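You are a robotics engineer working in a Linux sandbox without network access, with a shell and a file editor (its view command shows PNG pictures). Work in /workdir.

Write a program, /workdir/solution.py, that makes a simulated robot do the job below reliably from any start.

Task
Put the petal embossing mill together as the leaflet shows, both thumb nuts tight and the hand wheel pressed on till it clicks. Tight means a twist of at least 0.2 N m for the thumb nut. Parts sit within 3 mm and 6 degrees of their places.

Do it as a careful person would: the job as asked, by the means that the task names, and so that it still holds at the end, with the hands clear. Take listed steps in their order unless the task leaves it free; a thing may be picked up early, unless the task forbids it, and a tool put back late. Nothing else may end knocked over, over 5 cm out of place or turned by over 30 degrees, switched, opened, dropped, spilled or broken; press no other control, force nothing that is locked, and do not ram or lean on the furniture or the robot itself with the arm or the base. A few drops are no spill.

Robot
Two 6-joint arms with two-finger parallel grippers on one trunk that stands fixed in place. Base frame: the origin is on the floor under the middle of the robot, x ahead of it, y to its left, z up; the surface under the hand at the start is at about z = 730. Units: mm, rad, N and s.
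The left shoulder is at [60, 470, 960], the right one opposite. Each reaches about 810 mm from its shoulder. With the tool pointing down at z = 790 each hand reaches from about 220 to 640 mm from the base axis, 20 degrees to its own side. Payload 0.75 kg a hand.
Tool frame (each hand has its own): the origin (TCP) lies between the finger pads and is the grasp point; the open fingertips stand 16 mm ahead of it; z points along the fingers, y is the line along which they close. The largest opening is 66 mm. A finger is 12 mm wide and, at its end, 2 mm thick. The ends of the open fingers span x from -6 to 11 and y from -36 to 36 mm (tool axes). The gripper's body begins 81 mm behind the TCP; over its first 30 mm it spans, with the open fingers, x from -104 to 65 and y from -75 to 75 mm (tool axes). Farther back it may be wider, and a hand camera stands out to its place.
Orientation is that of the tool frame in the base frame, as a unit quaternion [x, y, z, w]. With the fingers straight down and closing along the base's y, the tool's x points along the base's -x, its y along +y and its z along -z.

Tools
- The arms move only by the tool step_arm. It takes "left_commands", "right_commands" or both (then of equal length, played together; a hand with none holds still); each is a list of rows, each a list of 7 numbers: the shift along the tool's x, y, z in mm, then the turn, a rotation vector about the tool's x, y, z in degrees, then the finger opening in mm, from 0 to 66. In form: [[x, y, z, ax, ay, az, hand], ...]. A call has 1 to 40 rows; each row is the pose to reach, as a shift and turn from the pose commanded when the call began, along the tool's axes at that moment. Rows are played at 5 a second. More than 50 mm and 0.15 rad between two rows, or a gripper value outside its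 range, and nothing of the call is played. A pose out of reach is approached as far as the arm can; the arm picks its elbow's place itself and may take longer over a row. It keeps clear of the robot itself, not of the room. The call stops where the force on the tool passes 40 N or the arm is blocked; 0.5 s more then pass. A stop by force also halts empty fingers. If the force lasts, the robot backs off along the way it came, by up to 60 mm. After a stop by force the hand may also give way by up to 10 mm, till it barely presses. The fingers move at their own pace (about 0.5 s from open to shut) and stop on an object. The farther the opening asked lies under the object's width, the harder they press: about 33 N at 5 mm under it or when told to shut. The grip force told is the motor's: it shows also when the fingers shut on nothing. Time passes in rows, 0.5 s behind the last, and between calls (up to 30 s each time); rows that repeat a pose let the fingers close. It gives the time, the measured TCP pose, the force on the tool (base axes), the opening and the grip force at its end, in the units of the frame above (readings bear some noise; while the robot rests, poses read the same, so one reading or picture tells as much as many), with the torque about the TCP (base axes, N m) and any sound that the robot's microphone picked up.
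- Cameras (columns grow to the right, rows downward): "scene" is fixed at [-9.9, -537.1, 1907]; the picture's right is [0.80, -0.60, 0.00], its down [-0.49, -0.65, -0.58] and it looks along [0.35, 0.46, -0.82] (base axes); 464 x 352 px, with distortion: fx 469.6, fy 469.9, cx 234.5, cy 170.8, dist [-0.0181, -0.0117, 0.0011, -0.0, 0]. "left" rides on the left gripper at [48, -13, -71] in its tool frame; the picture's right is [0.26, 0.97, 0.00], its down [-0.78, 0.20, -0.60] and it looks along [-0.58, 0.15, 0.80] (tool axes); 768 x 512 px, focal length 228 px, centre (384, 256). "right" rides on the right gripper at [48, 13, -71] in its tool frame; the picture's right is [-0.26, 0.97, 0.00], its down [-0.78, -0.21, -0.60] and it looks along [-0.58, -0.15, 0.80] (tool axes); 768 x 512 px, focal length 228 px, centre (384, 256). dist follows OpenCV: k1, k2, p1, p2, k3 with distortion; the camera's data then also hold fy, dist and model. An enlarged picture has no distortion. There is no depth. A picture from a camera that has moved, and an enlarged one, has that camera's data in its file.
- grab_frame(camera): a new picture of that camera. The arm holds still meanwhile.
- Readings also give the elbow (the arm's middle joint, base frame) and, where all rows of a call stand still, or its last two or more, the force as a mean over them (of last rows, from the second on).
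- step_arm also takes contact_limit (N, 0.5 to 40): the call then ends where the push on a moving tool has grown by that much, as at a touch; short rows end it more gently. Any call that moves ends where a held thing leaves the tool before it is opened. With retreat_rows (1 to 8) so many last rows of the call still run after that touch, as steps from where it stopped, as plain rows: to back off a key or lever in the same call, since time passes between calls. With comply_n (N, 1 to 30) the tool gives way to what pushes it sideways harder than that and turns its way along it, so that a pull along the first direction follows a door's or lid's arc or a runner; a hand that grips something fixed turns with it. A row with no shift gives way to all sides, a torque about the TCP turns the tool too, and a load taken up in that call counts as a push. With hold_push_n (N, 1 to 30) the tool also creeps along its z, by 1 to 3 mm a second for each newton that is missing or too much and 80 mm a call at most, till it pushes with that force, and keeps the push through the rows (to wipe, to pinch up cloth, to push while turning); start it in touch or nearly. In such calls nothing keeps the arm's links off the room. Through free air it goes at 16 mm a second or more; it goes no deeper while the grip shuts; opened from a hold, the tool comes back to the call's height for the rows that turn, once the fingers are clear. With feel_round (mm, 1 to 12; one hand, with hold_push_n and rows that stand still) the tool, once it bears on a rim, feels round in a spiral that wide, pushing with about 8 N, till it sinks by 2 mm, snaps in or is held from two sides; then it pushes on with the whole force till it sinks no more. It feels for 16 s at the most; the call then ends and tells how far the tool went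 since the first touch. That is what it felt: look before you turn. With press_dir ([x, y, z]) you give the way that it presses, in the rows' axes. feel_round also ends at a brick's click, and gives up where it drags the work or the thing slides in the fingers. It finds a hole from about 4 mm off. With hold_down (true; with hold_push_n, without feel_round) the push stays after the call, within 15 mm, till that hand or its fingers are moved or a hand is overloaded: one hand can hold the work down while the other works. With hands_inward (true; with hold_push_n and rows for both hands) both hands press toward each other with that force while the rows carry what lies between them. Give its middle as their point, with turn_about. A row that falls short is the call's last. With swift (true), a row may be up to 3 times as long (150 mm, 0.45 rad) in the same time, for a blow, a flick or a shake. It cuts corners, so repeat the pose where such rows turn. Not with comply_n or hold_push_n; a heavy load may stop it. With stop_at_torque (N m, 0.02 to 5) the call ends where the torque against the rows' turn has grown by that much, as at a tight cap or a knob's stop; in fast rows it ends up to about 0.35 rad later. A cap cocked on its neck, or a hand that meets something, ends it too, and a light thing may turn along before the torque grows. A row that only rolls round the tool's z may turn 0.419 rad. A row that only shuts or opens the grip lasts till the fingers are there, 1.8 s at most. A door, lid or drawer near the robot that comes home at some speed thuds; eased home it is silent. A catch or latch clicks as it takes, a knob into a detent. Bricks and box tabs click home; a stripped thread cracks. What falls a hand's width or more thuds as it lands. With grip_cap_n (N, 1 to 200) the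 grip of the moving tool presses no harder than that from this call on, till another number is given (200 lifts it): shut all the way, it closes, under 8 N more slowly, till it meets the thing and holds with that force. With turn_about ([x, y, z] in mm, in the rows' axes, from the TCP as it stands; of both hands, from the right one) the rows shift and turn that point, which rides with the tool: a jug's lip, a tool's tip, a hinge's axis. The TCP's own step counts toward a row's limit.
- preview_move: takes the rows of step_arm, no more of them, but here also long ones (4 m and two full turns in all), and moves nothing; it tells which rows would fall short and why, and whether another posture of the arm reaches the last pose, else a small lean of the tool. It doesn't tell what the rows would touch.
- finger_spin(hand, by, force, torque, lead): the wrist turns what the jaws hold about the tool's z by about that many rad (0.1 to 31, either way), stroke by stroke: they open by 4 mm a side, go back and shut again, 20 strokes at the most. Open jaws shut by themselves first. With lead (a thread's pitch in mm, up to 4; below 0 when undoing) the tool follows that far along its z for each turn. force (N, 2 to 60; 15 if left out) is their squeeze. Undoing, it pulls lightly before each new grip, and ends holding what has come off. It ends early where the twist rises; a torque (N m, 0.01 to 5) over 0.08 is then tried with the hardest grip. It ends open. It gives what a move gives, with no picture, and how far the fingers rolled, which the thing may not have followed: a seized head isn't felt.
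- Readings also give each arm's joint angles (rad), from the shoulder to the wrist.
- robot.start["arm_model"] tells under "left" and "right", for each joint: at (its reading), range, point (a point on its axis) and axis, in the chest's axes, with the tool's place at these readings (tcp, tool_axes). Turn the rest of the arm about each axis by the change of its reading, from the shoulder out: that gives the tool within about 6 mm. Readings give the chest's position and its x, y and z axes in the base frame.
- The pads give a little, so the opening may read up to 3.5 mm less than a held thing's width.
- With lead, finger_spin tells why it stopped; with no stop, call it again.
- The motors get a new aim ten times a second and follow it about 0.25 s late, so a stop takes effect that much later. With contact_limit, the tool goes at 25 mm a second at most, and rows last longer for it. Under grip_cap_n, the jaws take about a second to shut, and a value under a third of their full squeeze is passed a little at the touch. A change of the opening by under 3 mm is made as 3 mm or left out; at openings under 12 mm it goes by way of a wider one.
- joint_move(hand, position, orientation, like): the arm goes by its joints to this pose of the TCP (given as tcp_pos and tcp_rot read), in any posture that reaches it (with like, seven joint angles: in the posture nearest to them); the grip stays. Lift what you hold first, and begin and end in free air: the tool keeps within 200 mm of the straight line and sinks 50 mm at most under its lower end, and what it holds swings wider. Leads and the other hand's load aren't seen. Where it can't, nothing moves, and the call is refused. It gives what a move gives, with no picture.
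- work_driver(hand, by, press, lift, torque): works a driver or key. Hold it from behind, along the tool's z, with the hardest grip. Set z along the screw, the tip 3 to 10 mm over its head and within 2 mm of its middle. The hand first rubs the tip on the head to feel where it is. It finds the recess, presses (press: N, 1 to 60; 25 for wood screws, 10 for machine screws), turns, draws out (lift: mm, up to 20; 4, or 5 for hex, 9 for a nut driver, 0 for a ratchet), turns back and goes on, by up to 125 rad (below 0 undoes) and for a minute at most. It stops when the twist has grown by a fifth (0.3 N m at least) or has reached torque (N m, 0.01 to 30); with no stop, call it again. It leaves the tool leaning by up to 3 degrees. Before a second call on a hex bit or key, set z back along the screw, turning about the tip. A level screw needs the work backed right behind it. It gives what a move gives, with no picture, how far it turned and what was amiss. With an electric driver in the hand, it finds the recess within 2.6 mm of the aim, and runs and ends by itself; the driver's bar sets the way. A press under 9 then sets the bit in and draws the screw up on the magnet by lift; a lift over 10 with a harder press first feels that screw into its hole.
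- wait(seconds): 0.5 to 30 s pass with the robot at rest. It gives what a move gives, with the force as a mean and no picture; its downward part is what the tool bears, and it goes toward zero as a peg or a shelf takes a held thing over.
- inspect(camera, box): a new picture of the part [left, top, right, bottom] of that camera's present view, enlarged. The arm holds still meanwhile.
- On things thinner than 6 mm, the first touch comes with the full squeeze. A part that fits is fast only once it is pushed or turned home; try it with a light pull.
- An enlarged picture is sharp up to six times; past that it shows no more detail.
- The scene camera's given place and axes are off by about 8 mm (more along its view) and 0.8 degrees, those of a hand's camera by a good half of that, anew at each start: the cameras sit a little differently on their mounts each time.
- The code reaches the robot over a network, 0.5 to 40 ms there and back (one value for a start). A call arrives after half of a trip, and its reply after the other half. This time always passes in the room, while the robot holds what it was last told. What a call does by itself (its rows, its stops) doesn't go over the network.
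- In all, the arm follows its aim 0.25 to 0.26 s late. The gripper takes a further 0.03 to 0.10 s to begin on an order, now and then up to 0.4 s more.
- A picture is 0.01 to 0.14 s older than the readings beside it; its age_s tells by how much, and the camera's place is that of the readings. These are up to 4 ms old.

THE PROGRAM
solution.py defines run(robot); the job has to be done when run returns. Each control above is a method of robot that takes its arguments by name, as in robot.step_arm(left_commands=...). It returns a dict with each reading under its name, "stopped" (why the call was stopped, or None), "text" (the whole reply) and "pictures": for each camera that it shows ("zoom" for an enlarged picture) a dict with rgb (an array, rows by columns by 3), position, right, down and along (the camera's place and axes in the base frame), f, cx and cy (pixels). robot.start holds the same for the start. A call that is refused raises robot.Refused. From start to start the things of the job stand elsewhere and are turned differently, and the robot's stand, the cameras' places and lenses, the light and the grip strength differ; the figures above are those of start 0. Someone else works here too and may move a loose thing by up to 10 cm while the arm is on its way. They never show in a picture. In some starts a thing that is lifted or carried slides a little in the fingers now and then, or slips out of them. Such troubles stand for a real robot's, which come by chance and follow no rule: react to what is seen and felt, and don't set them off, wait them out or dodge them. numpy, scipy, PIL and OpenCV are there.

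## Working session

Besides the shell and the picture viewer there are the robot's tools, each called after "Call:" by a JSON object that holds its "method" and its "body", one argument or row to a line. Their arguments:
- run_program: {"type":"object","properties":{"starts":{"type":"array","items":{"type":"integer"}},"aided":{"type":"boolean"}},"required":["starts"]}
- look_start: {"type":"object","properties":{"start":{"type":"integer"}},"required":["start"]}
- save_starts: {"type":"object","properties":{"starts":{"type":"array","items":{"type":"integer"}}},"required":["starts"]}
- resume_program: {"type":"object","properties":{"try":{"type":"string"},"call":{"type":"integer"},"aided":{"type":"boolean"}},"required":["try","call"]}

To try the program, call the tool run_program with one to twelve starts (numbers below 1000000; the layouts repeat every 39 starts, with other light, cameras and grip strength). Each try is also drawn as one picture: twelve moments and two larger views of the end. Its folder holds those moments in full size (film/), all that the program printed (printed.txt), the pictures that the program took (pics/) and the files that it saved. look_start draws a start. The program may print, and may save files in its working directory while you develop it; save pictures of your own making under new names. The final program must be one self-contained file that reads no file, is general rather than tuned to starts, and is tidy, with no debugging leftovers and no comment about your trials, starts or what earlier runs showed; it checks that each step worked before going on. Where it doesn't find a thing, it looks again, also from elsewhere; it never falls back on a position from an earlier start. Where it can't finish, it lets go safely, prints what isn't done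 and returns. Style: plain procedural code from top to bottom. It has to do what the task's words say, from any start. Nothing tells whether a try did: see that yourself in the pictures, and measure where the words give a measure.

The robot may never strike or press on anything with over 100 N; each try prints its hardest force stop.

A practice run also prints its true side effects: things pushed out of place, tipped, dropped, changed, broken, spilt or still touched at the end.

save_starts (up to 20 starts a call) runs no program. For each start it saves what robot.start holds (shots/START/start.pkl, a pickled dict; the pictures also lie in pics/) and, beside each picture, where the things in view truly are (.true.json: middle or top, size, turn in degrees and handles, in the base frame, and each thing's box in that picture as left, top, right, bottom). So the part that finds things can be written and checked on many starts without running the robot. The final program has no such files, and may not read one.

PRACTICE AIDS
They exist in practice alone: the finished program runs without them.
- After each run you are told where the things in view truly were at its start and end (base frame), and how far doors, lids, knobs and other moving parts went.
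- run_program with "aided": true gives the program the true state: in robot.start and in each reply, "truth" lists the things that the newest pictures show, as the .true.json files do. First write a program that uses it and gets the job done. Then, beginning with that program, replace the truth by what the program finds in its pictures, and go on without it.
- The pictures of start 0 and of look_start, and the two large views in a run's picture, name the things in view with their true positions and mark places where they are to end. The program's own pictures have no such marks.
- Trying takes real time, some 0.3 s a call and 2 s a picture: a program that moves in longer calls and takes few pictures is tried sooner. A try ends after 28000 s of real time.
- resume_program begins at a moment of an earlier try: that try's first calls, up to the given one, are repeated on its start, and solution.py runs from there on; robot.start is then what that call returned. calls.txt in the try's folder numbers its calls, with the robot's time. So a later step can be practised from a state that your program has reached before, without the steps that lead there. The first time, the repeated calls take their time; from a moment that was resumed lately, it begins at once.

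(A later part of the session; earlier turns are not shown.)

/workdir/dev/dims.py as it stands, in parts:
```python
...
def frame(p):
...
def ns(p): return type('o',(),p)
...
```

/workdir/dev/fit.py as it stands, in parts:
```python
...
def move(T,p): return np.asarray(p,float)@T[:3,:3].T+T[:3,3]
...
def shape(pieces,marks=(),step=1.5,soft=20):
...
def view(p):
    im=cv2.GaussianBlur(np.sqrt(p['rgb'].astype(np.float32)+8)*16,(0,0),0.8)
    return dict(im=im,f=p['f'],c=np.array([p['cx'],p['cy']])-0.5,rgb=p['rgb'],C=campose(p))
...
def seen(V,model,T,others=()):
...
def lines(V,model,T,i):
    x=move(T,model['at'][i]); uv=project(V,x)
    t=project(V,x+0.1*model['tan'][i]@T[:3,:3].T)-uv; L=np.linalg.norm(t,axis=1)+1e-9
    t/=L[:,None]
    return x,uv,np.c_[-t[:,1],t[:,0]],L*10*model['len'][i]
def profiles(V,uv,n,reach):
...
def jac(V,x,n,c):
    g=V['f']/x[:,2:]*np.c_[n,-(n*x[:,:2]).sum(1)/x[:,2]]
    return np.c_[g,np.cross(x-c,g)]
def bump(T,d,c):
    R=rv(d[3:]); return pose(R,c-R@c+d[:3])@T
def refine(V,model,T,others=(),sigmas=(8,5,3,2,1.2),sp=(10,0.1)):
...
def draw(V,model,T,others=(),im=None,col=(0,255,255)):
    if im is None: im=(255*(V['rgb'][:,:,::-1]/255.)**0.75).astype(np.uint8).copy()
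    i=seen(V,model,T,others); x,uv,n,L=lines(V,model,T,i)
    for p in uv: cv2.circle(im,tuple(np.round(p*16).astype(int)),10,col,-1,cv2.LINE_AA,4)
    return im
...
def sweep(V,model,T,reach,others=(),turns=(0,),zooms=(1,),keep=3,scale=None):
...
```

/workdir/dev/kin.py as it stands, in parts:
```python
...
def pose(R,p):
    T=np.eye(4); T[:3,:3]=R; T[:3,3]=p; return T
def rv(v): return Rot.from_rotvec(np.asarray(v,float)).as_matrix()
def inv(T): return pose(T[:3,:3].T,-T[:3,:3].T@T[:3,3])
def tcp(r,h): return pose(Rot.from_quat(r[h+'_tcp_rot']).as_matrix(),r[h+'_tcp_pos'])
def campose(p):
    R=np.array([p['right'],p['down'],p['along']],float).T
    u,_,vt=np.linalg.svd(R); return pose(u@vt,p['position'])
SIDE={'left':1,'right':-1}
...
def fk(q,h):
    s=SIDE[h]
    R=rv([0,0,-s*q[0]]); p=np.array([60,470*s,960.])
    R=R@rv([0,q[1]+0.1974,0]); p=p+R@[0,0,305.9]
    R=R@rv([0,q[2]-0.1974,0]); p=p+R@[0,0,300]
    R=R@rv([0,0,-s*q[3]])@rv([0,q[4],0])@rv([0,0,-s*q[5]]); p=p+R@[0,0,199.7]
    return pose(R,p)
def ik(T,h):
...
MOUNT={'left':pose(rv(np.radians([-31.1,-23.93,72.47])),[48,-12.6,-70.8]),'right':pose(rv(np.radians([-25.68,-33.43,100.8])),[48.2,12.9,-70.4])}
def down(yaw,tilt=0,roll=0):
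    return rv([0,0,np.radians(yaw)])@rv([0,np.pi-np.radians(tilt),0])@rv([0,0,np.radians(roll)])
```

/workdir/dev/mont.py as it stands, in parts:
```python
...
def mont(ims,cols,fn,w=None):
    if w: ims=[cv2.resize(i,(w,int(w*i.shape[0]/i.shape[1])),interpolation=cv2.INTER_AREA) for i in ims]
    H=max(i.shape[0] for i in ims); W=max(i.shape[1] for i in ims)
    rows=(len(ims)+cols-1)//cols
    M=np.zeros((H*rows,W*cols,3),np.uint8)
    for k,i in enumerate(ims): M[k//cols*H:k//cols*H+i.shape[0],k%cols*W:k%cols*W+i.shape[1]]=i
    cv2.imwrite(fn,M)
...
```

View /tmp/a.png

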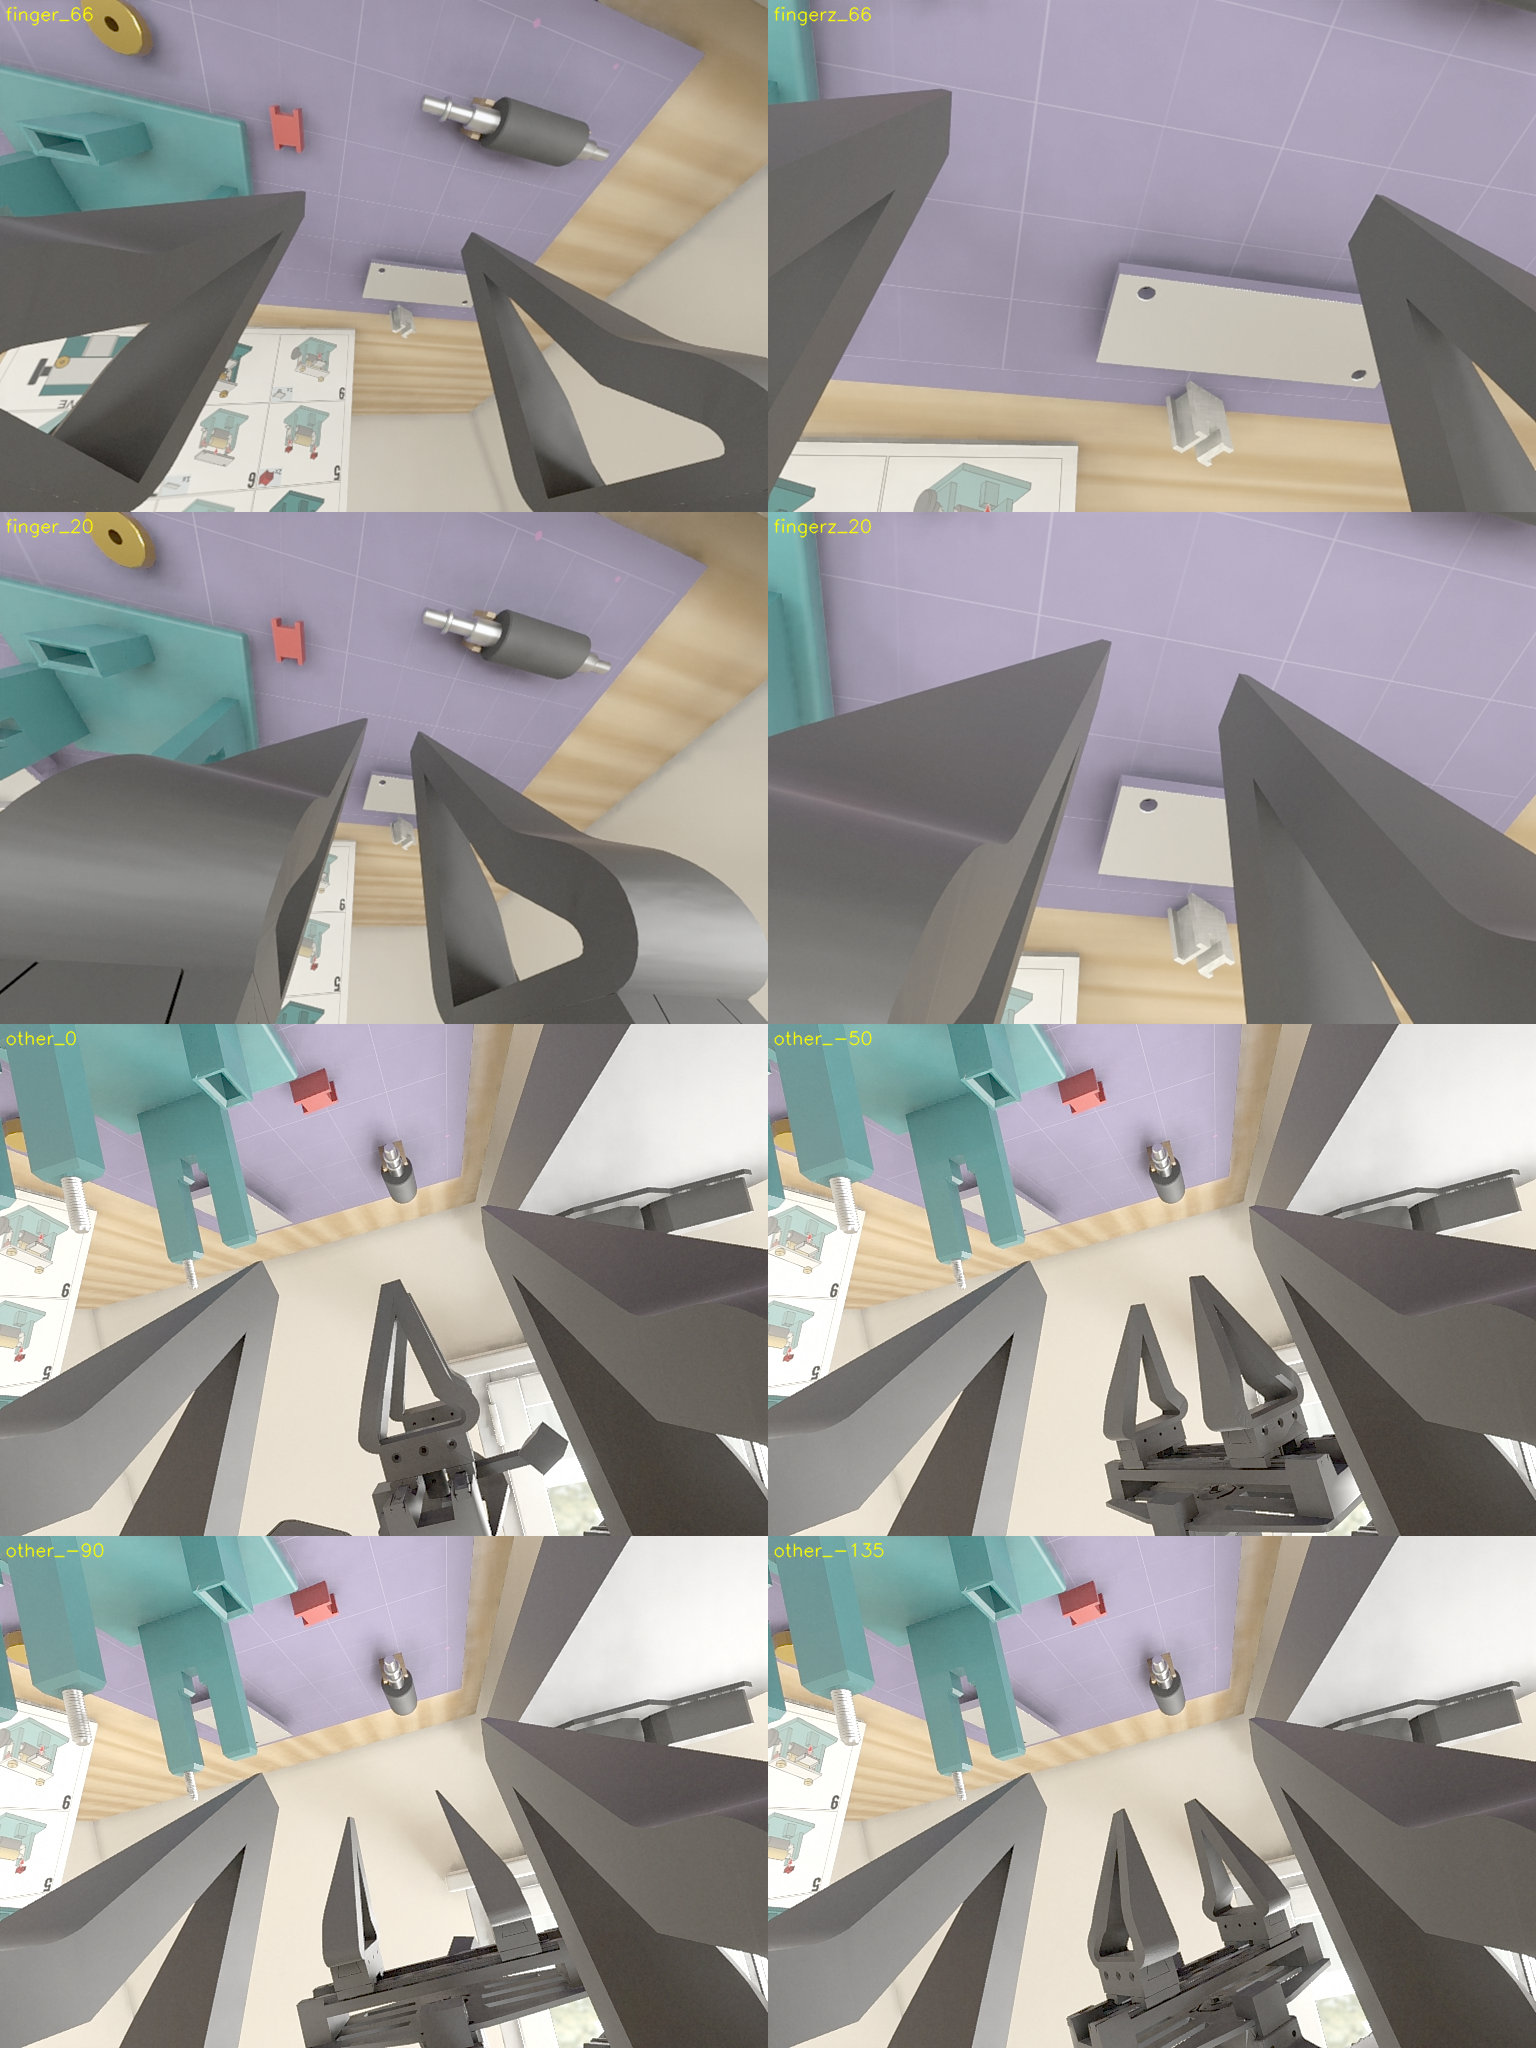

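```bash
cd /workdir; cat > /tmp/t.py <<'E'
import sys; sys.path.insert(0,'dev')
from dims import *
import pickle
from scipy.optimize import least_squares
np.set_printoptions(precision=1,suppress=True)
D=pickle.load(open('runs/004_start8/data.pkl','rb'))
# (picture, montage cell, side, name, u, v)
cell={0:(0,0),1:(768,0),3:(0,512),4:(768,512)}
O=[(1,-1,'tp',951,92),(1,-1,'tm',949,153),(1,1,'tp',1378,194),(1,1,'tm',1348,243),(4,-1,'tp',1111,642),(4,1,'tp',1240,674),(4,1,'tm',1219,728),(4,-1,'tm',1101,696),
(1,-1,'h0',895,189),(1,1,'h0',1406,296),(4,1,'h0',1254,779),(0,-1,'h1',138,484),(0,1,'h1',549,498),(3,1,'h1',453,1007),(3,-1,'h1',281,1003),(0,-1,'k',155,254),(0,1,'k',650,340),(3,1,'k',515,830),(4,-1,'k',1015,841),(0,1,'hk',600,383),(3,1,'hk',497,879)]
names=sorted({o[2] for o in O})
x0=dict(tp=[6,16],tm=[-6,16],h0=[0,0],h1=[-15,-55],k=[25,-35],hk=[15,-35])
def res(z):
    C=bump(MOUNT['left'],z[:6],MOUNT['left'][:3,3]); r=[]
    for j,s,n,u,v in O:
        V=D[j]['zoom']; k=names.index(n); p=[z[6+2*k],s*(D[j]['r']['left_opening']/2+z[-1]),z[7+2*k]]
        x=move(inv(C),[p])[0]; r+=[V['f']*x[0]/x[2]+V['cx']-.5-(u-cell[j][0]),V['f']*x[1]/x[2]+V['cy']-.5-(v-cell[j][1])]
    a,b=names.index('tp'),names.index('tm')
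    return np.r_[r,z[3:6]/0.006,100*(z[7+2*a]-16),100*(z[6+2*a]+z[6+2*b])]
s=least_squares(res,np.r_[np.zeros(6),np.ravel([x0[n] for n in names]),0],loss='soft_l1')
print(s.x[:3],np.degrees(s.x[3:6]),s.x[-1]); print({n:s.x[6+2*k:8+2*k] for k,n in enumerate(names)}); print(s.fun)
C=bump(MOUNT['left'],s.x[:6],MOUNT['left'][:3,3])
for j,sd,u,v in [(0,-1,155,490),(0,-1,230,350),(0,1,515,470),(0,1,490,350),(3,1,436,1000),(3,1,637,950),(3,1,600,860),(0,1,740,365)]:
    V=D[j]['zoom']; d=C[:3,:3]@[(u-cell[j][0]+.5-V['cx'])/V['f'],(v-cell[j][1]+.5-V['cy'])/V['f'],1]; t=(sd*D[j]['r']['left_opening']/2-C[1,3])/d[1]; print((u,v),C[:3,3]+t*d)
E
python3 /tmp/t.py
```

```text
[-0.5  0.7 -4.1] [1.2 0.  1.1] 4.231399359905606
{'h0': array([ 1.1, -7.4]), 'h1': array([ -8.8, -67.8]), 'hk': array([ 14. , -54.1]), 'k': array([ 24.2, -51.8]), 'tm': array([-5.7, 16.5]), 'tp': array([ 5.7, 16. ])}
[ -1.5   0.8  -1.    1.1  -3.1  -1.9  -1.5  -1.1 -21.7  -4.6  12.2   1.4
  11.9   0.4 -22.6  -1.2   1.    0.4  -0.1   0.8   6.6  -0.8   0.9  -4.4
  11.6  12.2  -2.4   7.2   9.7  -0.4  -4.8  -3.5 -12.    1.5  -0.2   0.5
   1.4  -0.    0.7   0.7  -9.7  -0.8   3.5   0.    3.3   0.    0. ]
(155, 490) [ -5.8 -33.  -69.1]
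(230, 350) [ -2.7 -33.  -49. ]
(515, 470) [-12.9  33.  -61.5]
(490, 350) [ -6.2  33.  -36.3]
(436, 1000) [ -4.8  10.1 -66.7]
(637, 950) [ 32.4  10.1 -69.2]
(600, 860) [ 34.4  10.1 -63.5]
(740, 365) [ 32.4  33.  -60.6]
```

```bash
cd /workdir; sed -i "s/,loss='soft_l1')/,x_scale='jac',max_nfev=2000)/; s/return np.r_\[r,/return np.r_[np.array(r)*np.repeat([1 if o[2][0]=='t' else .15 for o in O],2),/" /tmp/t.py; python3 /tmp/t.py
```

```text
[-5.9  2.1  6.2] [ 1.7 -0.   0.9] 0.1764311578791777
{'h0': array([ 1.2, -5. ]), 'h1': array([ -8.2, -58. ]), 'hk': array([ 13.8, -46.6]), 'k': array([ 21.9, -44.6]), 'tm': array([-5.1, 16.7]), 'tp': array([ 5.1, 16. ])}
[ 1.  -0.   1.7 -0.6  0.7  0.8  1.2  0.6 -2.5 -0.3 -0.3 -0.7 -0.1 -2.2
 -4.8  1.7  0.2 -0.2  0.7  0.6 -1.3 -0.5  0.3 -1.4  1.4  1.9 -2.8  0.8
  3.8 -0.3 -1.5 -0.9 -0.7  0.9 -1.9 -0.   7.8  1.5  1.6  0.3 -2.9 -0.6
  4.8 -0.   2.6  0.  -0. ]
(155, 490) [-15.2 -33.  -58.6]
(230, 350) [-11.5 -33.  -37.2]
(515, 470) [-16.   33.  -51.4]
(490, 350) [ -9.9  33.  -26.8]
(436, 1000) [ -6.5  10.1 -56.8]
(637, 950) [ 28.   10.1 -59.1]
(600, 860) [ 29.9  10.1 -53.8]
(740, 365) [ 27.7  33.  -50.5]
```

```bash
cd /workdir; python3 - <<'E'
s=open('dev/dims.py').read()
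s+='''
def fitdims2(fn,p,free,Vs,args,grp,Ts,iters=(4,3,2,1.5,1.2,1.0),keep=None):
    p=dict(p); Ts=list(Ts); nf=len(free)
    for sg in iters:
        Js=[];S=[];Es=[];Ls=[]; cs=[T[:3,3] for T in Ts]; cache={}
        for V,a,v in zip(Vs,args,grp):
            if a not in cache:
                M=fn(p,a); dP=[]
                for k in free:
                    q=dict(p); q[k]+=0.05; N=fn(q,a)
                    ft=lambda m:np.c_[m['at'],3*(m['n1']+m['n2'])]
                    dist,j=cKDTree(ft(N)).query(ft(M)); d=N['at'][j]-M['at']; d-=(d*M['tan']).sum(1)[:,None]*M['tan']
                    d[np.linalg.norm(d,axis=1)>0.16]=0
                    dP.append(d/0.05)
                cache[a]=M,np.array(dP)
            M,dP=cache[a]; T=Ts[v]
            i=seen(V,M,T); i=i[keep(M)[i]]; x,uv,n,L=lines(V,M,T,i)
            s,e=profiles(V,uv,n,int(3*sg+2)); j=jac(V,x,n,cs[v]); J=np.zeros((len(i),nf+6*len(Ts)))
            J[:,nf+6*v:nf+6*v+6]=j; J[:,:nf]=np.einsum('kij,ij->ik',dP[:,i],j[:,:3]@T[:3,:3])
            Js.append(J);S.append(s);Es.append(e);Ls.append(L)
        J,s,e,L=map(np.concatenate,(Js,S,Es,Ls)); d=np.zeros(J.shape[1])
        P=np.diag(np.r_[np.full(nf,.3),np.tile([.01]*3+[1000]*3,len(Ts))])
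        for _ in range(8):
            r=s-(J@d)[:,None]; w=e*np.exp(-r*r/(2*sg*sg)); W=w.sum(1)
            t=(w*s).sum(1)/(W+1e-9); k=np.minimum(L,8)/8*W/(W+0.15)/sg**2*0.3
            H=J.T@(k[:,None]*J)+P; d=np.linalg.solve(H,J.T@(k*t))
        for a,kk in enumerate(free): p[kk]+=d[a]
        Ts=[bump(T,d[nf+6*v:nf+6*v+6],cs[v]) for v,T in enumerate(Ts)]
    sd=np.sqrt(np.diag(np.linalg.inv(H)))
    print(' '.join(f'{k}={p[k]:.2f}({sd[a]:.2f})' for a,k in enumerate(free)),'score',round(float((w.max(1)*L).sum()/L.sum()),2))
    return p,Ts
def fingers(p,o):
    g=ns(p); P=[];K=[]
    for s in (1,-1):
        y=o/2+g.dy
        P.append(np.array([[-g.tx,y,16],[g.tx,y,16],[g.kx,y,-40],[g.mx,y,-40],[-g.tx,y+g.t0,16],[g.tx,y+g.t0,16],[g.kx,y+g.t1,-40],[g.mx,y+g.t1,-40]])*[1,s,1])
        tri=np.array([[g.h0x,s*y,g.h0z],[g.hkx,s*y,-40],[g.h1x,s*y,-40]])
        K.append((np.vstack([np.linspace(tri[k],tri[(k+1)%3],25,endpoint=False) for k in range(3)]),[0,-s,0]))
    return shape(P,K,step=1.2)
PH=dict(dy=0.1,tx=5.1,kx=20.6,mx=-12,t0=1.5,t1=14,h0x=1.2,h0z=-5,hkx=11.8,h1x=-5)
'''
open('dev/dims.py','w').write(s)
E
cat > /tmp/t.py <<'E'
import sys; sys.path.insert(0,'dev')
from dims import *
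import pickle
np.set_printoptions(precision=2,suppress=True)
D=pickle.load(open('runs/004_start8/data.pkl','rb'))
Vs=[view(d['zoom']) for d in D[:16]]; args=[d['r'][d['h']+'_opening'] for d in D[:12]]+[49.6]*4
Ts=[]
for j,h in ((1,'left'),(7,'right')):
    M=fingers(PH,args[j]); c=sweep(Vs[j],M,inv(MOUNT[h]),12,zooms=(.88,.92,.96,1,1.04,1.08),turns=(-1,0,1))
    T,s=max([refine(Vs[j],M,T,sigmas=(12,8,5,3),sp=(10,.015)) for _,T in c],key=lambda o:o[1]); Ts.append(T); print(s)
for j in range(12,16):
    M=fingers(PH,49.6); c=sweep(Vs[j],M,inv(Vs[j]['C'])@tcp(D[j]['r'],'left'),30,zooms=(.92,.96,1,1.04,1.08),turns=(-6,-3,0,3,6))
    T,s=max([refine(Vs[j],M,T,sigmas=(8,5,3),sp=(10,.05)) for _,T in c],key=lambda o:o[1]); Ts.append(T); print(s)
grp=[0]*6+[1]*6+[2,3,4,5]
p,Ts=fitdims2(fingers,PH,list(PH),Vs,args,grp,Ts,iters=(12,10,8,6,5,4,3,2,2,1.5),keep=lambda M:M['at'][:,2]>-36)
for k,h in enumerate(('left','right')):
    E=inv(Ts[k])@inv(MOUNT[h]); print(h,inv(Ts[k])[:3,3]-MOUNT[h][:3,3],Rot.from_matrix(E[:3,:3]).as_rotvec(degrees=True))
pickle.dump((p,Ts),open('/tmp/fing.pkl','wb'))
mont([draw(Vs[j],fingers(p,args[j]),Ts[grp[j]]) for j in (1,4,6,10,13,14)],3,'/tmp/a.png',640)
E
python3 /tmp/t.py
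```

```text
0.6521997927950229
0.5804664163149824
0.77199832890422
0.5051505600578285
0.6395724102394499
0.5894732625884204
dy=4.68(0.08) tx=4.79(0.09) kx=21.42(0.74) mx=-18.74(0.69) t0=-4.45(0.12) t1=19.06(0.16) h0x=1.68(1.83) h0z=-7.17(1.83) hkx=12.12(1.83) h1x=-6.40(1.83) score 0.68
left [-0.83 -0.08  8.49] [ 0.42 -3.33  0.53]
right [2.24 0.07 2.07] [-0.66 -3.44 -0.62]
```

View /tmp/a.png

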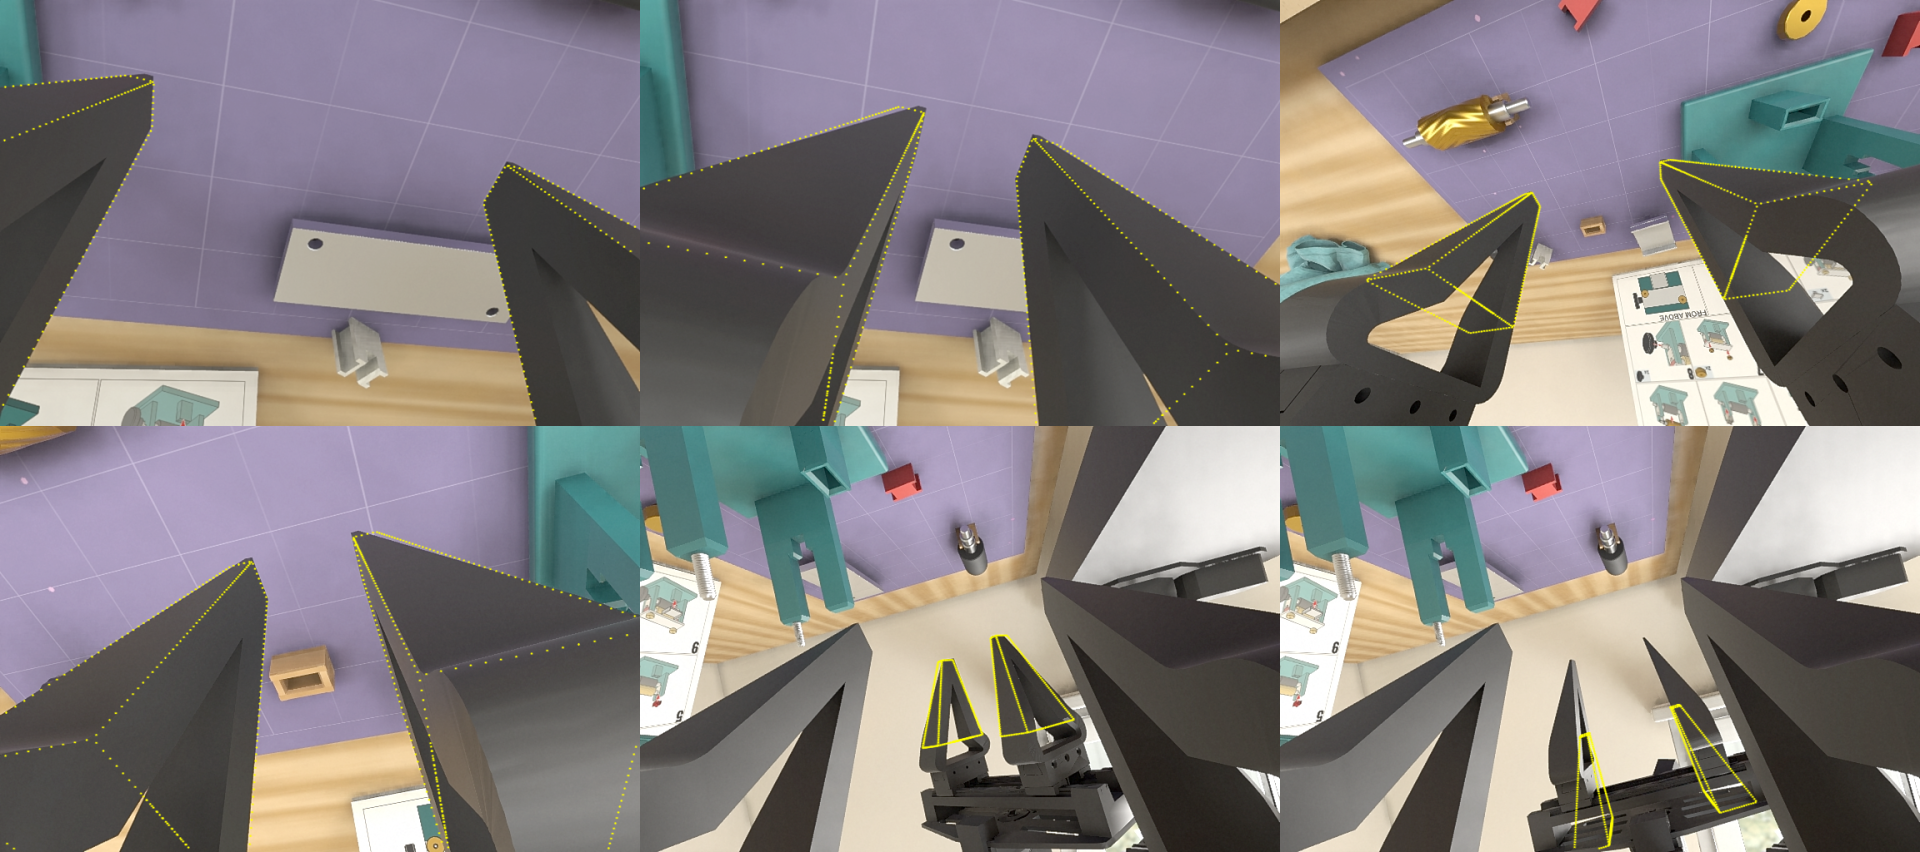

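```bash
cd /workdir; python3 - <<'E'
s=open('dev/dims.py').read()
a=s.index("def fingers(p,o)")
s=s[:a]+'''def fingers(p,o):
    g=ns(p); P=[]
    for s in (1,-1):
        y=o/2+g.dy; b=y+g.sl
        P.append(np.array([[g.tm,y,g.zm],[g.tp,y,g.zp],[g.kx,b,-40],[g.mx,b,-40],[g.tm,y+g.t0,g.zm],[g.tp,y+g.t0,g.zp],[g.kx,b+g.t1,-40],[g.mx,b+g.t1,-40]])*[1,s,1])
    return shape(P,step=1.2)
PH=dict(dy=0.1,sl=4.5,tm=-5.1,tp=5.1,zm=16,zp=16,kx=21,mx=-15,t0=1.5,t1=14)
'''
open('dev/dims.py','w').write(s)
s=open('/tmp/t.py').read()
s=s.replace("Vs=[view(d['zoom']) for d in D[:16]]","D[14]=D[15];Vs=[view(d['zoom']) for d in D[:16]]").replace("list(PH)","[k for k in PH if k not in ('zm','zp','tm')]").replace("(1,4,6,10,13,14)","(1,4,10,12,13,15)")
s+='''
M=fingers(p,65.9); M={k:(v[M['at'][:,2]>-36] if k in('at','tan','n1','n2','soft','len','piece') else v) for k,v in M.items()}
R=[]
for s in range(20):
    d=pickle.load(open(f'shots/{s}/start.pkl','rb'))
    for h in('left','right'):
        V=view(d['pictures'][h]); T0=inv(V['C'])@tcp(d,h)
        c=sweep(V,M,T0,12,zooms=(.88,.92,.96,1,1.04,1.08,1.12),turns=(-1,0,1))
        T,sc=max([refine(V,M,T,sigmas=(5,3,2,1.2,1),sp=(10,.03)) for _,T in c],key=lambda o:o[1])
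        E=inv(T)@T0; R.append(np.r_[inv(T)[:3,3]-inv(T0)[:3,3],Rot.from_matrix(E[:3,:3]).as_rotvec(degrees=True),sc])
R=np.array(R); print(R[:12]); print(R[::2].mean(0),R[1::2].mean(0),R.std(0),R[:,6].min())
'''
open('/tmp/t.py','w').write(s)
E
python3 /tmp/t.py
```

```text
0.5938393123416635
0.5014284182366208
0.7643362301097661
0.6220878796040469
0.6150170581194813
0.6150170581194813
dy=-0.11(0.06) sl=5.42(0.13) tp=4.95(0.17) kx=17.87(0.68) mx=-22.93(0.68) t0=1.80(0.18) t1=20.82(0.20) score 0.77
left [-4.4  -0.71  7.94] [ 0.02 -1.48  0.28]
right [-1.4   0.73  1.57] [-0.28 -1.74 -0.38]
[[ 3.98  1.6  -6.35  0.38 -1.72 -0.17  0.89]
 [ 0.12 -4.5   3.26 -0.28 -1.99 -0.89  0.8 ]
 [-3.17 -1.21  4.29 -0.02 -1.88  0.08  0.87]
 [-7.83  0.45  8.53 -0.07 -1.51 -0.16  0.8 ]
 [ 3.99 -1.44  1.73  0.37 -1.54  0.28  0.76]
 [ 1.25 -3.82  4.29 -0.29 -1.48 -0.18  0.84]
 [-1.79  3.76  2.91  0.1  -1.88 -0.35  0.89]
 [-3.91 -2.09  5.78 -0.74 -1.58 -0.26  0.86]
 [ 0.61  1.72  2.36  0.18 -1.61  0.08  0.83]
 [ 0.28  1.74  3.55 -0.41 -1.65  0.11  0.79]
 [-0.9   3.31 -5.31  0.11 -2.07 -0.06  0.81]
 [-5.99  0.41  2.22  0.01 -1.65  0.06  0.82]]
[-1.2   0.7   2.08  0.15 -1.78  0.11  0.83] [-2.3  -1.    3.6  -0.21 -1.65 -0.16  0.81] [3.46 2.64 4.27 0.36 0.26 0.29 0.04] 0.7591788303307935
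```

View /tmp/a.png

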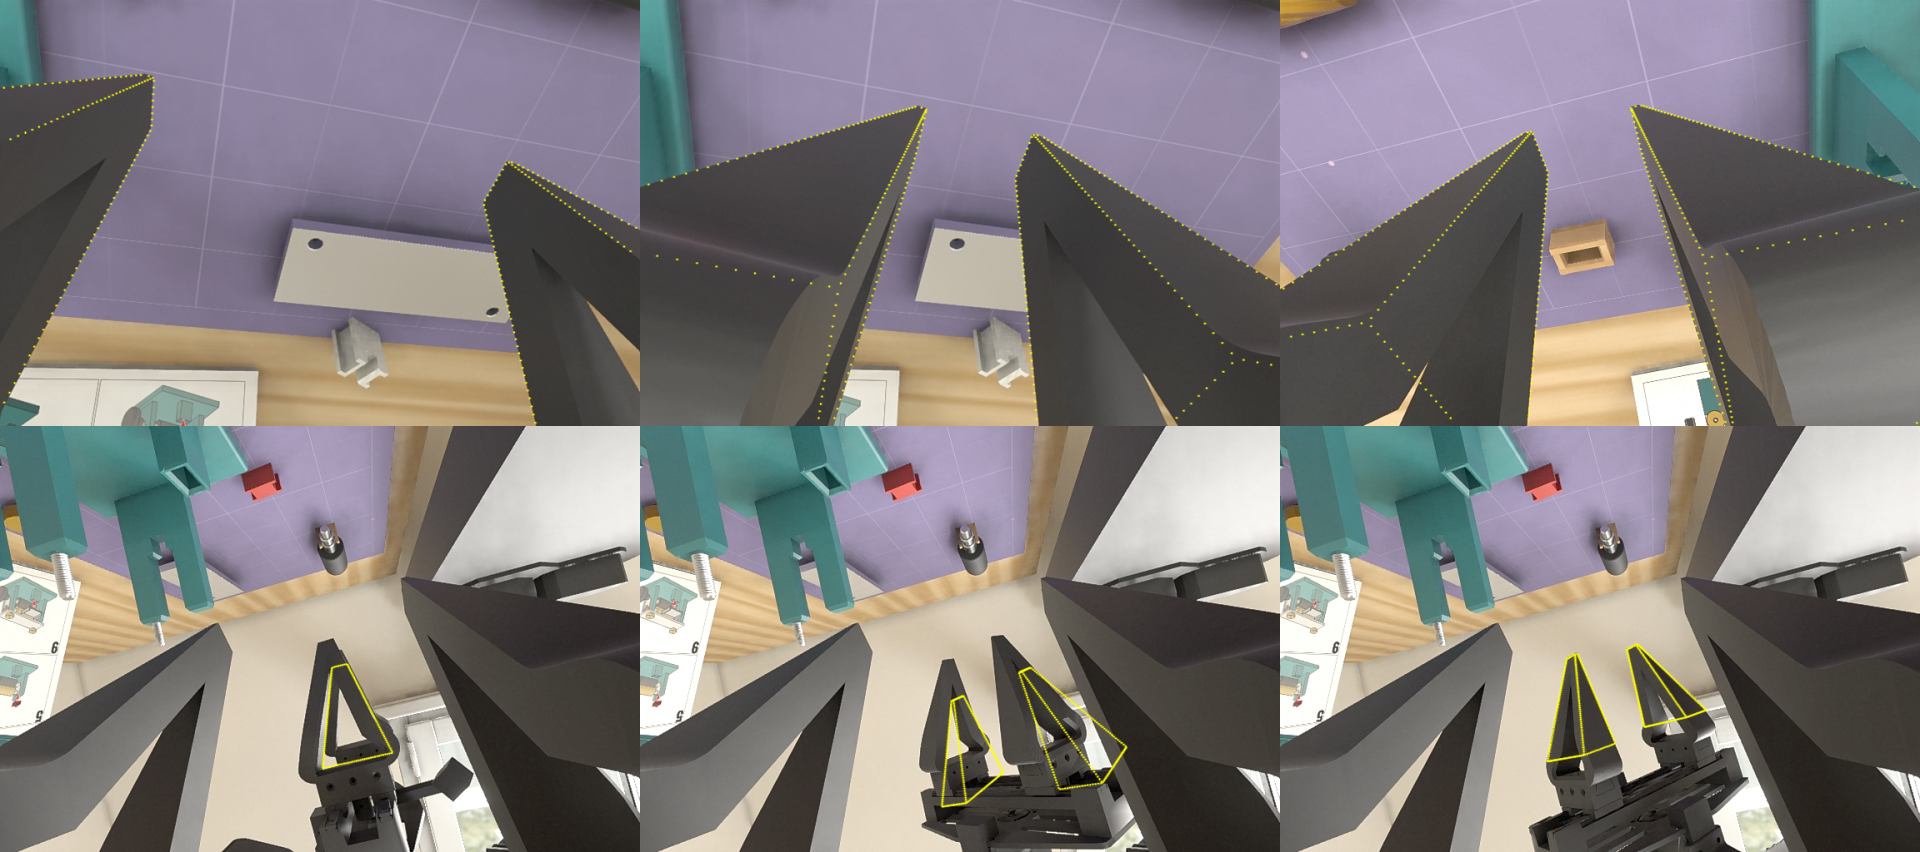

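```bash
cd /workdir; cat > /tmp/t.py <<'E'
import sys; sys.path.insert(0,'dev')
from dims import *
import pickle
np.set_printoptions(precision=2,suppress=True)
D=pickle.load(open('runs/004_start8/data.pkl','rb'))
p,Ts=pickle.load(open('/tmp/fing.pkl','rb'))
def reg(p,Ts,T0s):
    E=[inv(T0)@T for T,T0 in zip(Ts,T0s)]
    G=pose(Rot.from_matrix([e[:3,:3] for e in E]).mean().as_matrix(),np.mean([e[:3,3] for e in E],0))
    ry=Rot.from_matrix(G[:3,:3]).as_rotvec()[1]; G=pose(rv([0,ry,0]),G[:3,3]*[1,0,1]); print('gauge',np.degrees(ry),G[:3,3])
    q=dict(p); a,b,c,d=move(G,[[p['tm'],0,p['zm']],[p['tp'],0,p['zp']],[p['kx'],0,-40],[p['mx'],0,-40]])
    q.update(tm=a[0],zm=a[2],tp=b[0],zp=b[2],kx=b[0]+(c-b)[0]*(-40-b[2])/(c-b)[2],mx=a[0]+(d-a)[0]*(-40-a[2])/(d-a)[2])
    return q,[T@inv(G) for T in Ts]
Vs=[view(d['zoom']) for d in D[:12]]; args=[d['r'][d['h']+'_opening'] for d in D[:12]]; grp=[0]*6+[1]*6; Ts=Ts[:2]; T0s=[inv(MOUNT['left']),inv(MOUNT['right'])]
M=fingers(p,65.9); M={k:(v[M['at'][:,2]>-36] if k in('at','tan','n1','n2','soft','len','piece') else v) for k,v in M.items()}
for s in range(20):
    d=pickle.load(open(f'shots/{s}/start.pkl','rb'))
    for h in('left','right'):
        V=view(d['pictures'][h]); T0=inv(V['C'])@tcp(d,h)
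        c=sweep(V,M,T0,12,zooms=(.88,.92,.96,1,1.04,1.08,1.12),turns=(-1,0,1))
        T,sc=max([refine(V,M,T,sigmas=(5,3,2,1.2,1),sp=(10,.03)) for _,T in c],key=lambda o:o[1])
        V.pop('rgb'); [V.pop(k) for k in list(V) if isinstance(k,tuple)]
        grp.append(len(Ts)); Ts.append(T); T0s.append(T0); Vs.append(V); args.append(65.9)
for _ in range(2):
    p,Ts=fitdims2(fingers,p,[k for k in p if k not in('zp','tp')],Vs,args,grp,Ts,iters=(2,1.5,1.2,1,1,1),keep=lambda M:M['at'][:,2]>-36)
    p,Ts=reg(p,Ts,T0s)
print({k:round(float(v),2) for k,v in p.items()})
R=np.array([np.r_[inv(T)[:3,3]-inv(T0)[:3,3],Rot.from_matrix((inv(T)@T0)[:3,:3]).as_rotvec(degrees=True)] for T,T0 in zip(Ts,T0s)])
print(R[:2],R.mean(0),R.std(0),abs(R).max(0))
pickle.dump((p,Ts[:2]),open('/tmp/fing2.pkl','wb'))
E
python3 /tmp/t.py
cat > /tmp/t2.py <<'E'
import sys; sys.path.insert(0,'dev')
from dims import *
import pickle
np.set_printoptions(precision=2,suppress=True,linewidth=200)
D=pickle.load(open('runs/004_start8/data.pkl','rb'))
p,Ts=pickle.load(open('/tmp/fing2.pkl','rb')); TC=Ts[0]
M=frame(pickle.load(open('/tmp/T2.pkl','rb'))[0]); W=pose(np.eye(3),[410,30,739]); T=None
for d in D[16:-2]:
    V=view(d['zoom']); oth=[(fingers(p,d['r']['left_opening']),TC,1)]
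    if T is None: T=sweep(V,M,inv(V['C'])@W,30,oth,turns=(-4,-2,0,2,4),zooms=(.9,.95,1,1.05))[0][1]
    T,s=refine(V,M,T,oth,sigmas=(8,5,3,2,1.2,1),sp=(20,.2))
    Tt=W@inv(T)@TC; Tr=tcp(d['r'],'left')
    print(d['tag'].ljust(10),round(s,2),Tr[:3,3],Tt[:3,3],Tt[:3,3]-Tr[:3,3],np.degrees(ik(Tt,'left')-ik(Tr,'left')))
E
python3 /tmp/t2.py
```

```text
dy=-0.10(0.04) sl=5.53(0.10) tm=-5.07(0.09) zm=15.69(0.30) kx=15.59(0.29) mx=-25.32(0.37) t0=1.66(0.12) t1=20.98(0.13) score 0.81
gauge -0.32301677215216607 [ 4.43  0.   -1.59]
dy=-0.11(0.05) sl=5.43(0.11) tm=-0.74(0.09) zm=14.44(0.30) kx=18.30(0.28) mx=-21.90(0.37) t0=1.64(0.12) t1=20.45(0.13) score 0.82
gauge -1.6276894113769853 [ 0.44  0.   -0.33]
{'dy': -0.11, 'sl': 5.43, 'tm': -0.7, 'tp': 9.32, 'zm': 14.09, 'zp': 14.37, 'kx': 19.92, 'mx': -19.98, 't0': 1.64, 't1': 20.45}
[[-2.44 -1.02  5.06 -0.16  0.24  0.18]
 [ 0.36  1.02 -1.39 -0.13 -0.   -0.27]] [ 0.03 -0.15 -0.03 -0.04 -0.   -0.03] [3.38 2.59 4.28 0.34 0.26 0.3 ] [ 8.45  6.3  11.38  0.84  0.6   0.91]
s0         0.65 [386.5  93.1 913.2] [389.06  92.36 910.61] [ 2.56 -0.74 -2.59] [ 1.44  1.39 -1.77 -4.12  1.5   2.25]
step_0_1   0.65 [386.6  93.  913.3] [389.2   92.28 910.68] [ 2.6  -0.72 -2.62] [ 1.45  1.38 -1.75 -4.14  1.47  2.36]
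step_0_1   0.65 [386.6  93.  913.2] [389.22  92.27 910.64] [ 2.62 -0.73 -2.56] [ 1.44  1.39 -1.78 -4.14  1.5   2.26]
step_0_1   0.66 [386.7  92.9 913. ] [389.29  92.21 910.45] [ 2.59 -0.69 -2.55] [ 1.44  1.36 -1.73 -4.13  1.46  2.25]
step_0_-1  0.64 [386.6  93.  912.8] [389.21  92.25 910.27] [ 2.61 -0.75 -2.53] [ 1.45  1.39 -1.79 -4.13  1.51  2.25]
step_0_-1  0.64 [386.6  93.  912.7] [389.2   92.27 910.17] [ 2.6  -0.73 -2.53] [ 1.44  1.4  -1.81 -4.13  1.54  2.26]
step_0_-1  0.65 [386.6  93.  912.7] [389.23  92.26 910.15] [ 2.63 -0.74 -2.55] [ 1.44  1.41 -1.82 -4.14  1.54  2.26]
step_0_-1  0.66 [387.3  92.2 913.3] [389.87  91.47 910.56] [ 2.57 -0.73 -2.74] [ 1.45  1.39 -1.74 -4.16  1.45  2.29]
step_1_1   0.67 [387.9  92.5 913.2] [390.39  91.71 910.55] [ 2.49 -0.79 -2.65] [ 1.46  1.37 -1.73 -4.15  1.44  2.35]
step_1_1   0.66 [389.1  93.5 913.2] [391.85  92.87 910.49] [ 2.75 -0.63 -2.71] [ 1.43  1.4  -1.77 -4.14  1.46  2.21]
step_1_1   0.65 [389.5  93.8 913.1] [392.17  93.22 910.32] [ 2.67 -0.58 -2.78] [ 1.44  1.38 -1.72 -4.16  1.43  2.25]
step_1_-1  0.67 [389.5  93.9 913. ] [392.22  93.32 910.23] [ 2.72 -0.58 -2.77] [ 1.43  1.41 -1.77 -4.15  1.48  2.26]
step_1_-1  0.67 [389.5  94.  912.9] [392.27  93.35 910.17] [ 2.77 -0.65 -2.73] [ 1.43  1.43 -1.82 -4.15  1.52  2.27]
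step_1_-1  0.68 [389.6  93.9 913. ] [392.37  93.29 910.18] [ 2.77 -0.61 -2.82] [ 1.43  1.42 -1.79 -4.15  1.49  2.26]
step_1_-1  0.65 [390.1  93.5 913.3] [392.71  92.84 910.62] [ 2.61 -0.66 -2.68] [ 1.45  1.37 -1.73 -4.16  1.44  2.25]
step_2_1   0.66 [390.2  93.4 913.4] [392.81  92.72 910.71] [ 2.61 -0.68 -2.69] [ 1.44  1.38 -1.75 -4.14  1.45  2.26]
step_2_1   0.66 [390.2  93.4 912.9] [392.8   92.66 910.2 ] [ 2.6  -0.74 -2.7 ] [ 1.46  1.42 -1.8  -4.17  1.51  2.27]
step_2_1   0.66 [390.6  92.8 912.7] [393.26  92.01 910.12] [ 2.66 -0.79 -2.58] [ 1.51  1.39 -1.79 -4.32  1.47  2.34]
step_2_-1  0.66 [390.6  92.8 912.6] [393.25  92.01 909.95] [ 2.65 -0.79 -2.65] [ 1.51  1.41 -1.81 -4.31  1.5   2.34]
step_2_-1  0.67 [390.6  92.7 912.5] [393.25  91.96 909.89] [ 2.65 -0.74 -2.61] [ 1.5   1.4  -1.8  -4.31  1.49  2.33]
step_2_-1  0.67 [390.5  92.7 912.5] [393.21  91.93 909.84] [ 2.71 -0.77 -2.66] [ 1.47  1.35 -1.7  -4.24  1.36  2.28]
step_2_-1  0.66 [390.2  92.9 912.5] [392.88  92.2  909.83] [ 2.68 -0.7  -2.67] [ 1.48  1.43 -1.83 -4.26  1.54  2.28]
dither_0   0.65 [389.1  92.3 913.6] [391.68  91.45 910.89] [ 2.58 -0.85 -2.71] [ 1.47  1.37 -1.73 -4.18  1.39  2.34]
dither_1   0.66 [389.1  92.4 913.2] [391.67  91.5  910.52] [ 2.57 -0.9  -2.68] [ 1.48  1.4  -1.77 -4.18  1.44  2.36]
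```

```bash
cd /workdir
cat > /tmp/t2.py <<'E'
import sys; sys.path.insert(0,'dev')
from dims import *
import pickle
np.set_printoptions(precision=2,suppress=True,linewidth=200)
D=[d for d in pickle.load(open('runs/003_start8/data.pkl','rb')) if d['tag'].startswith('frame')]
p,TC=pickle.load(open('/tmp/fing2.pkl','rb')); TC=dict(zip(('left','right'),TC))
pf,Ts=pickle.load(open('/tmp/T2.pkl','rb')); W=pose(np.eye(3),[410,30,739])
d0=pickle.load(open('shots/8/start.pkl','rb'))
for d,T in zip(D,Ts):
    h=d['h']; Mt=inv(tcp(d0,h))@campose(d0['pictures'][h])
    Tt=W@inv(T)@TC[h]; Tr=campose(d['zoom'])@inv(Mt); a,b=ik(Tt,h),ik(Tr,h)
    print(d['tag'].ljust(20),Tt[:3,3]-Tr[:3,3],np.degrees(b),np.degrees(a-b) if a is not None else None, Rot.from_matrix(Tt[:3,:3]@Tr[:3,:3].T).as_rotvec(degrees=True))
E
python3 /tmp/t2.py
```

```text
frame_left_180_45    [ 3.31 -5.07  4.94] [ 71.4   26.91  75.83 -21.39  75.87  53.34] [ 1.35  1.22 -1.91 -4.09  1.51  2.2 ] [ 1.09 -3.9   0.38]
frame_left_135_40    [-0.52 -5.59 -2.23] [ 54.67   3.35 114.29  -0.29  36.78   3.24] [ 1.74  1.26 -1.37 -4.45  1.    2.76] [ 2.25 -1.84 -1.26]
frame_left_90_35     [ -7.13  -2.04 -10.07] [ 25.7   23.34  92.51  41.15  70.39 -63.37] [ 2.06  1.05 -1.25 -4.47  0.84  2.74] [ 4.38  0.12 -2.27]
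frame_left_150_85    [-1.99  0.32 -8.4 ] [43.24 28.39 67.85 23.47 75.22 83.17] [ 1.53  1.22 -1.51 -4.25  1.53  2.43] [ 4.13 -1.21 -0.29]
frame_left_100_65    [ 0.97 -1.41 -2.04] [ 49.84  32.87  62.85   0.45  84.4  -44.66] [ 1.65  1.06 -1.34 -4.2   1.04  2.53] [ 3.2  -2.82  0.51]
frame_right_-135_40  [-3.14  5.57 -2.1 ] [ 59.37  11.81 102.11  -3.35  40.72   9.84] [ 1.6   0.38  0.24 -3.7  -1.29  4.77] [ 0.19 -1.55 -1.06]
frame_right_-90_35   [-4.86  1.67 -7.48] [ 33.86  26.4   85.58  37.79  65.35 -62.65] [ 1.36 -0.15  0.84 -2.39 -1.55  3.29] [-2.48 -0.22 -1.33]
frame_right_-100_65  [-1.82  2.98 -3.73] [ 54.02  48.52  34.94  -0.05  97.25 -41.13] [ 1.27 -0.92  2.49 -2.64 -2.43  3.64] [-0.77 -2.71 -2.58]
frame_right_-45_55   [-2.64  1.31 -6.09] [  44.01   49.86   33.97   11.36   90.68 -122.25] [ 1.05 -1.35  3.49 -2.3  -2.71  3.06] [-1.39 -1.35 -2.63]
```

```bash
cd /workdir; cat > dev/explore3.py <<'E'
import pickle
def seven(q): return [q[0],q[1],0,q[2],q[3],q[4],q[5]]
CMD={}
def go(robot,h,T):
    q=ik(T,h); CMD[h]=T
    return robot.joint_move(hand=h,position=T[:3,3].tolist(),orientation=Rot.from_matrix(T[:3,:3]).as_quat().tolist(),like=[float(v) for v in seven(q)])
DATA=[]
def run(robot):
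    def log(tag,r):
        DATA.append(dict(tag=tag,cmd=dict(CMD),r={k:v for k,v in r.items() if k not in('pictures','text')}))
    def step(Q,n=1):
        k={}
        for h,q in Q.items():
            T=fk(q,h); E=inv(CMD[h])@T; CMD[h]=T
            k[h+'_commands']=[[*map(float,E[:3,3]),*map(float,Rot.from_matrix(E[:3,:3]).as_rotvec(degrees=True)),66]]*n
        return robot.step_arm(**k)
    for (x,y,z,yaw,tilt) in [(330,300,880,0,0),(440,120,930,0,0),(540,130,930,0,35)]:
        Q={}
        for h in SIDE:
            T=pose(down(yaw,tilt),[x,y*SIDE[h],z]); r=go(robot,h,T); Q[h]=ik(T,h)
        log('go',r)
        sg=np.array([1,1,-1,1,1,1.])
        for a in [-2,0.0,-.15,-.3,-.45,-.6,-.8,-1,-1.2,-1.5,-1.8,-2.1,-1.95,-1.8,-1.6,-1.4,-1.2,-1,-.7,-.4,0,.4]:
            r=step({h:Q[h]+np.radians(a)*sg for h in Q}); log(a,r)
        r=robot.wait(seconds=2); log('wait',r)
        for h in SIDE: r=go(robot,h,CMD[h])
        log('sync',r)
    pickle.dump(DATA,open('data.pkl','wb'))
E
cat dev/kin.py dev/explore3.py > solution.py
```

```text
(no output)
```

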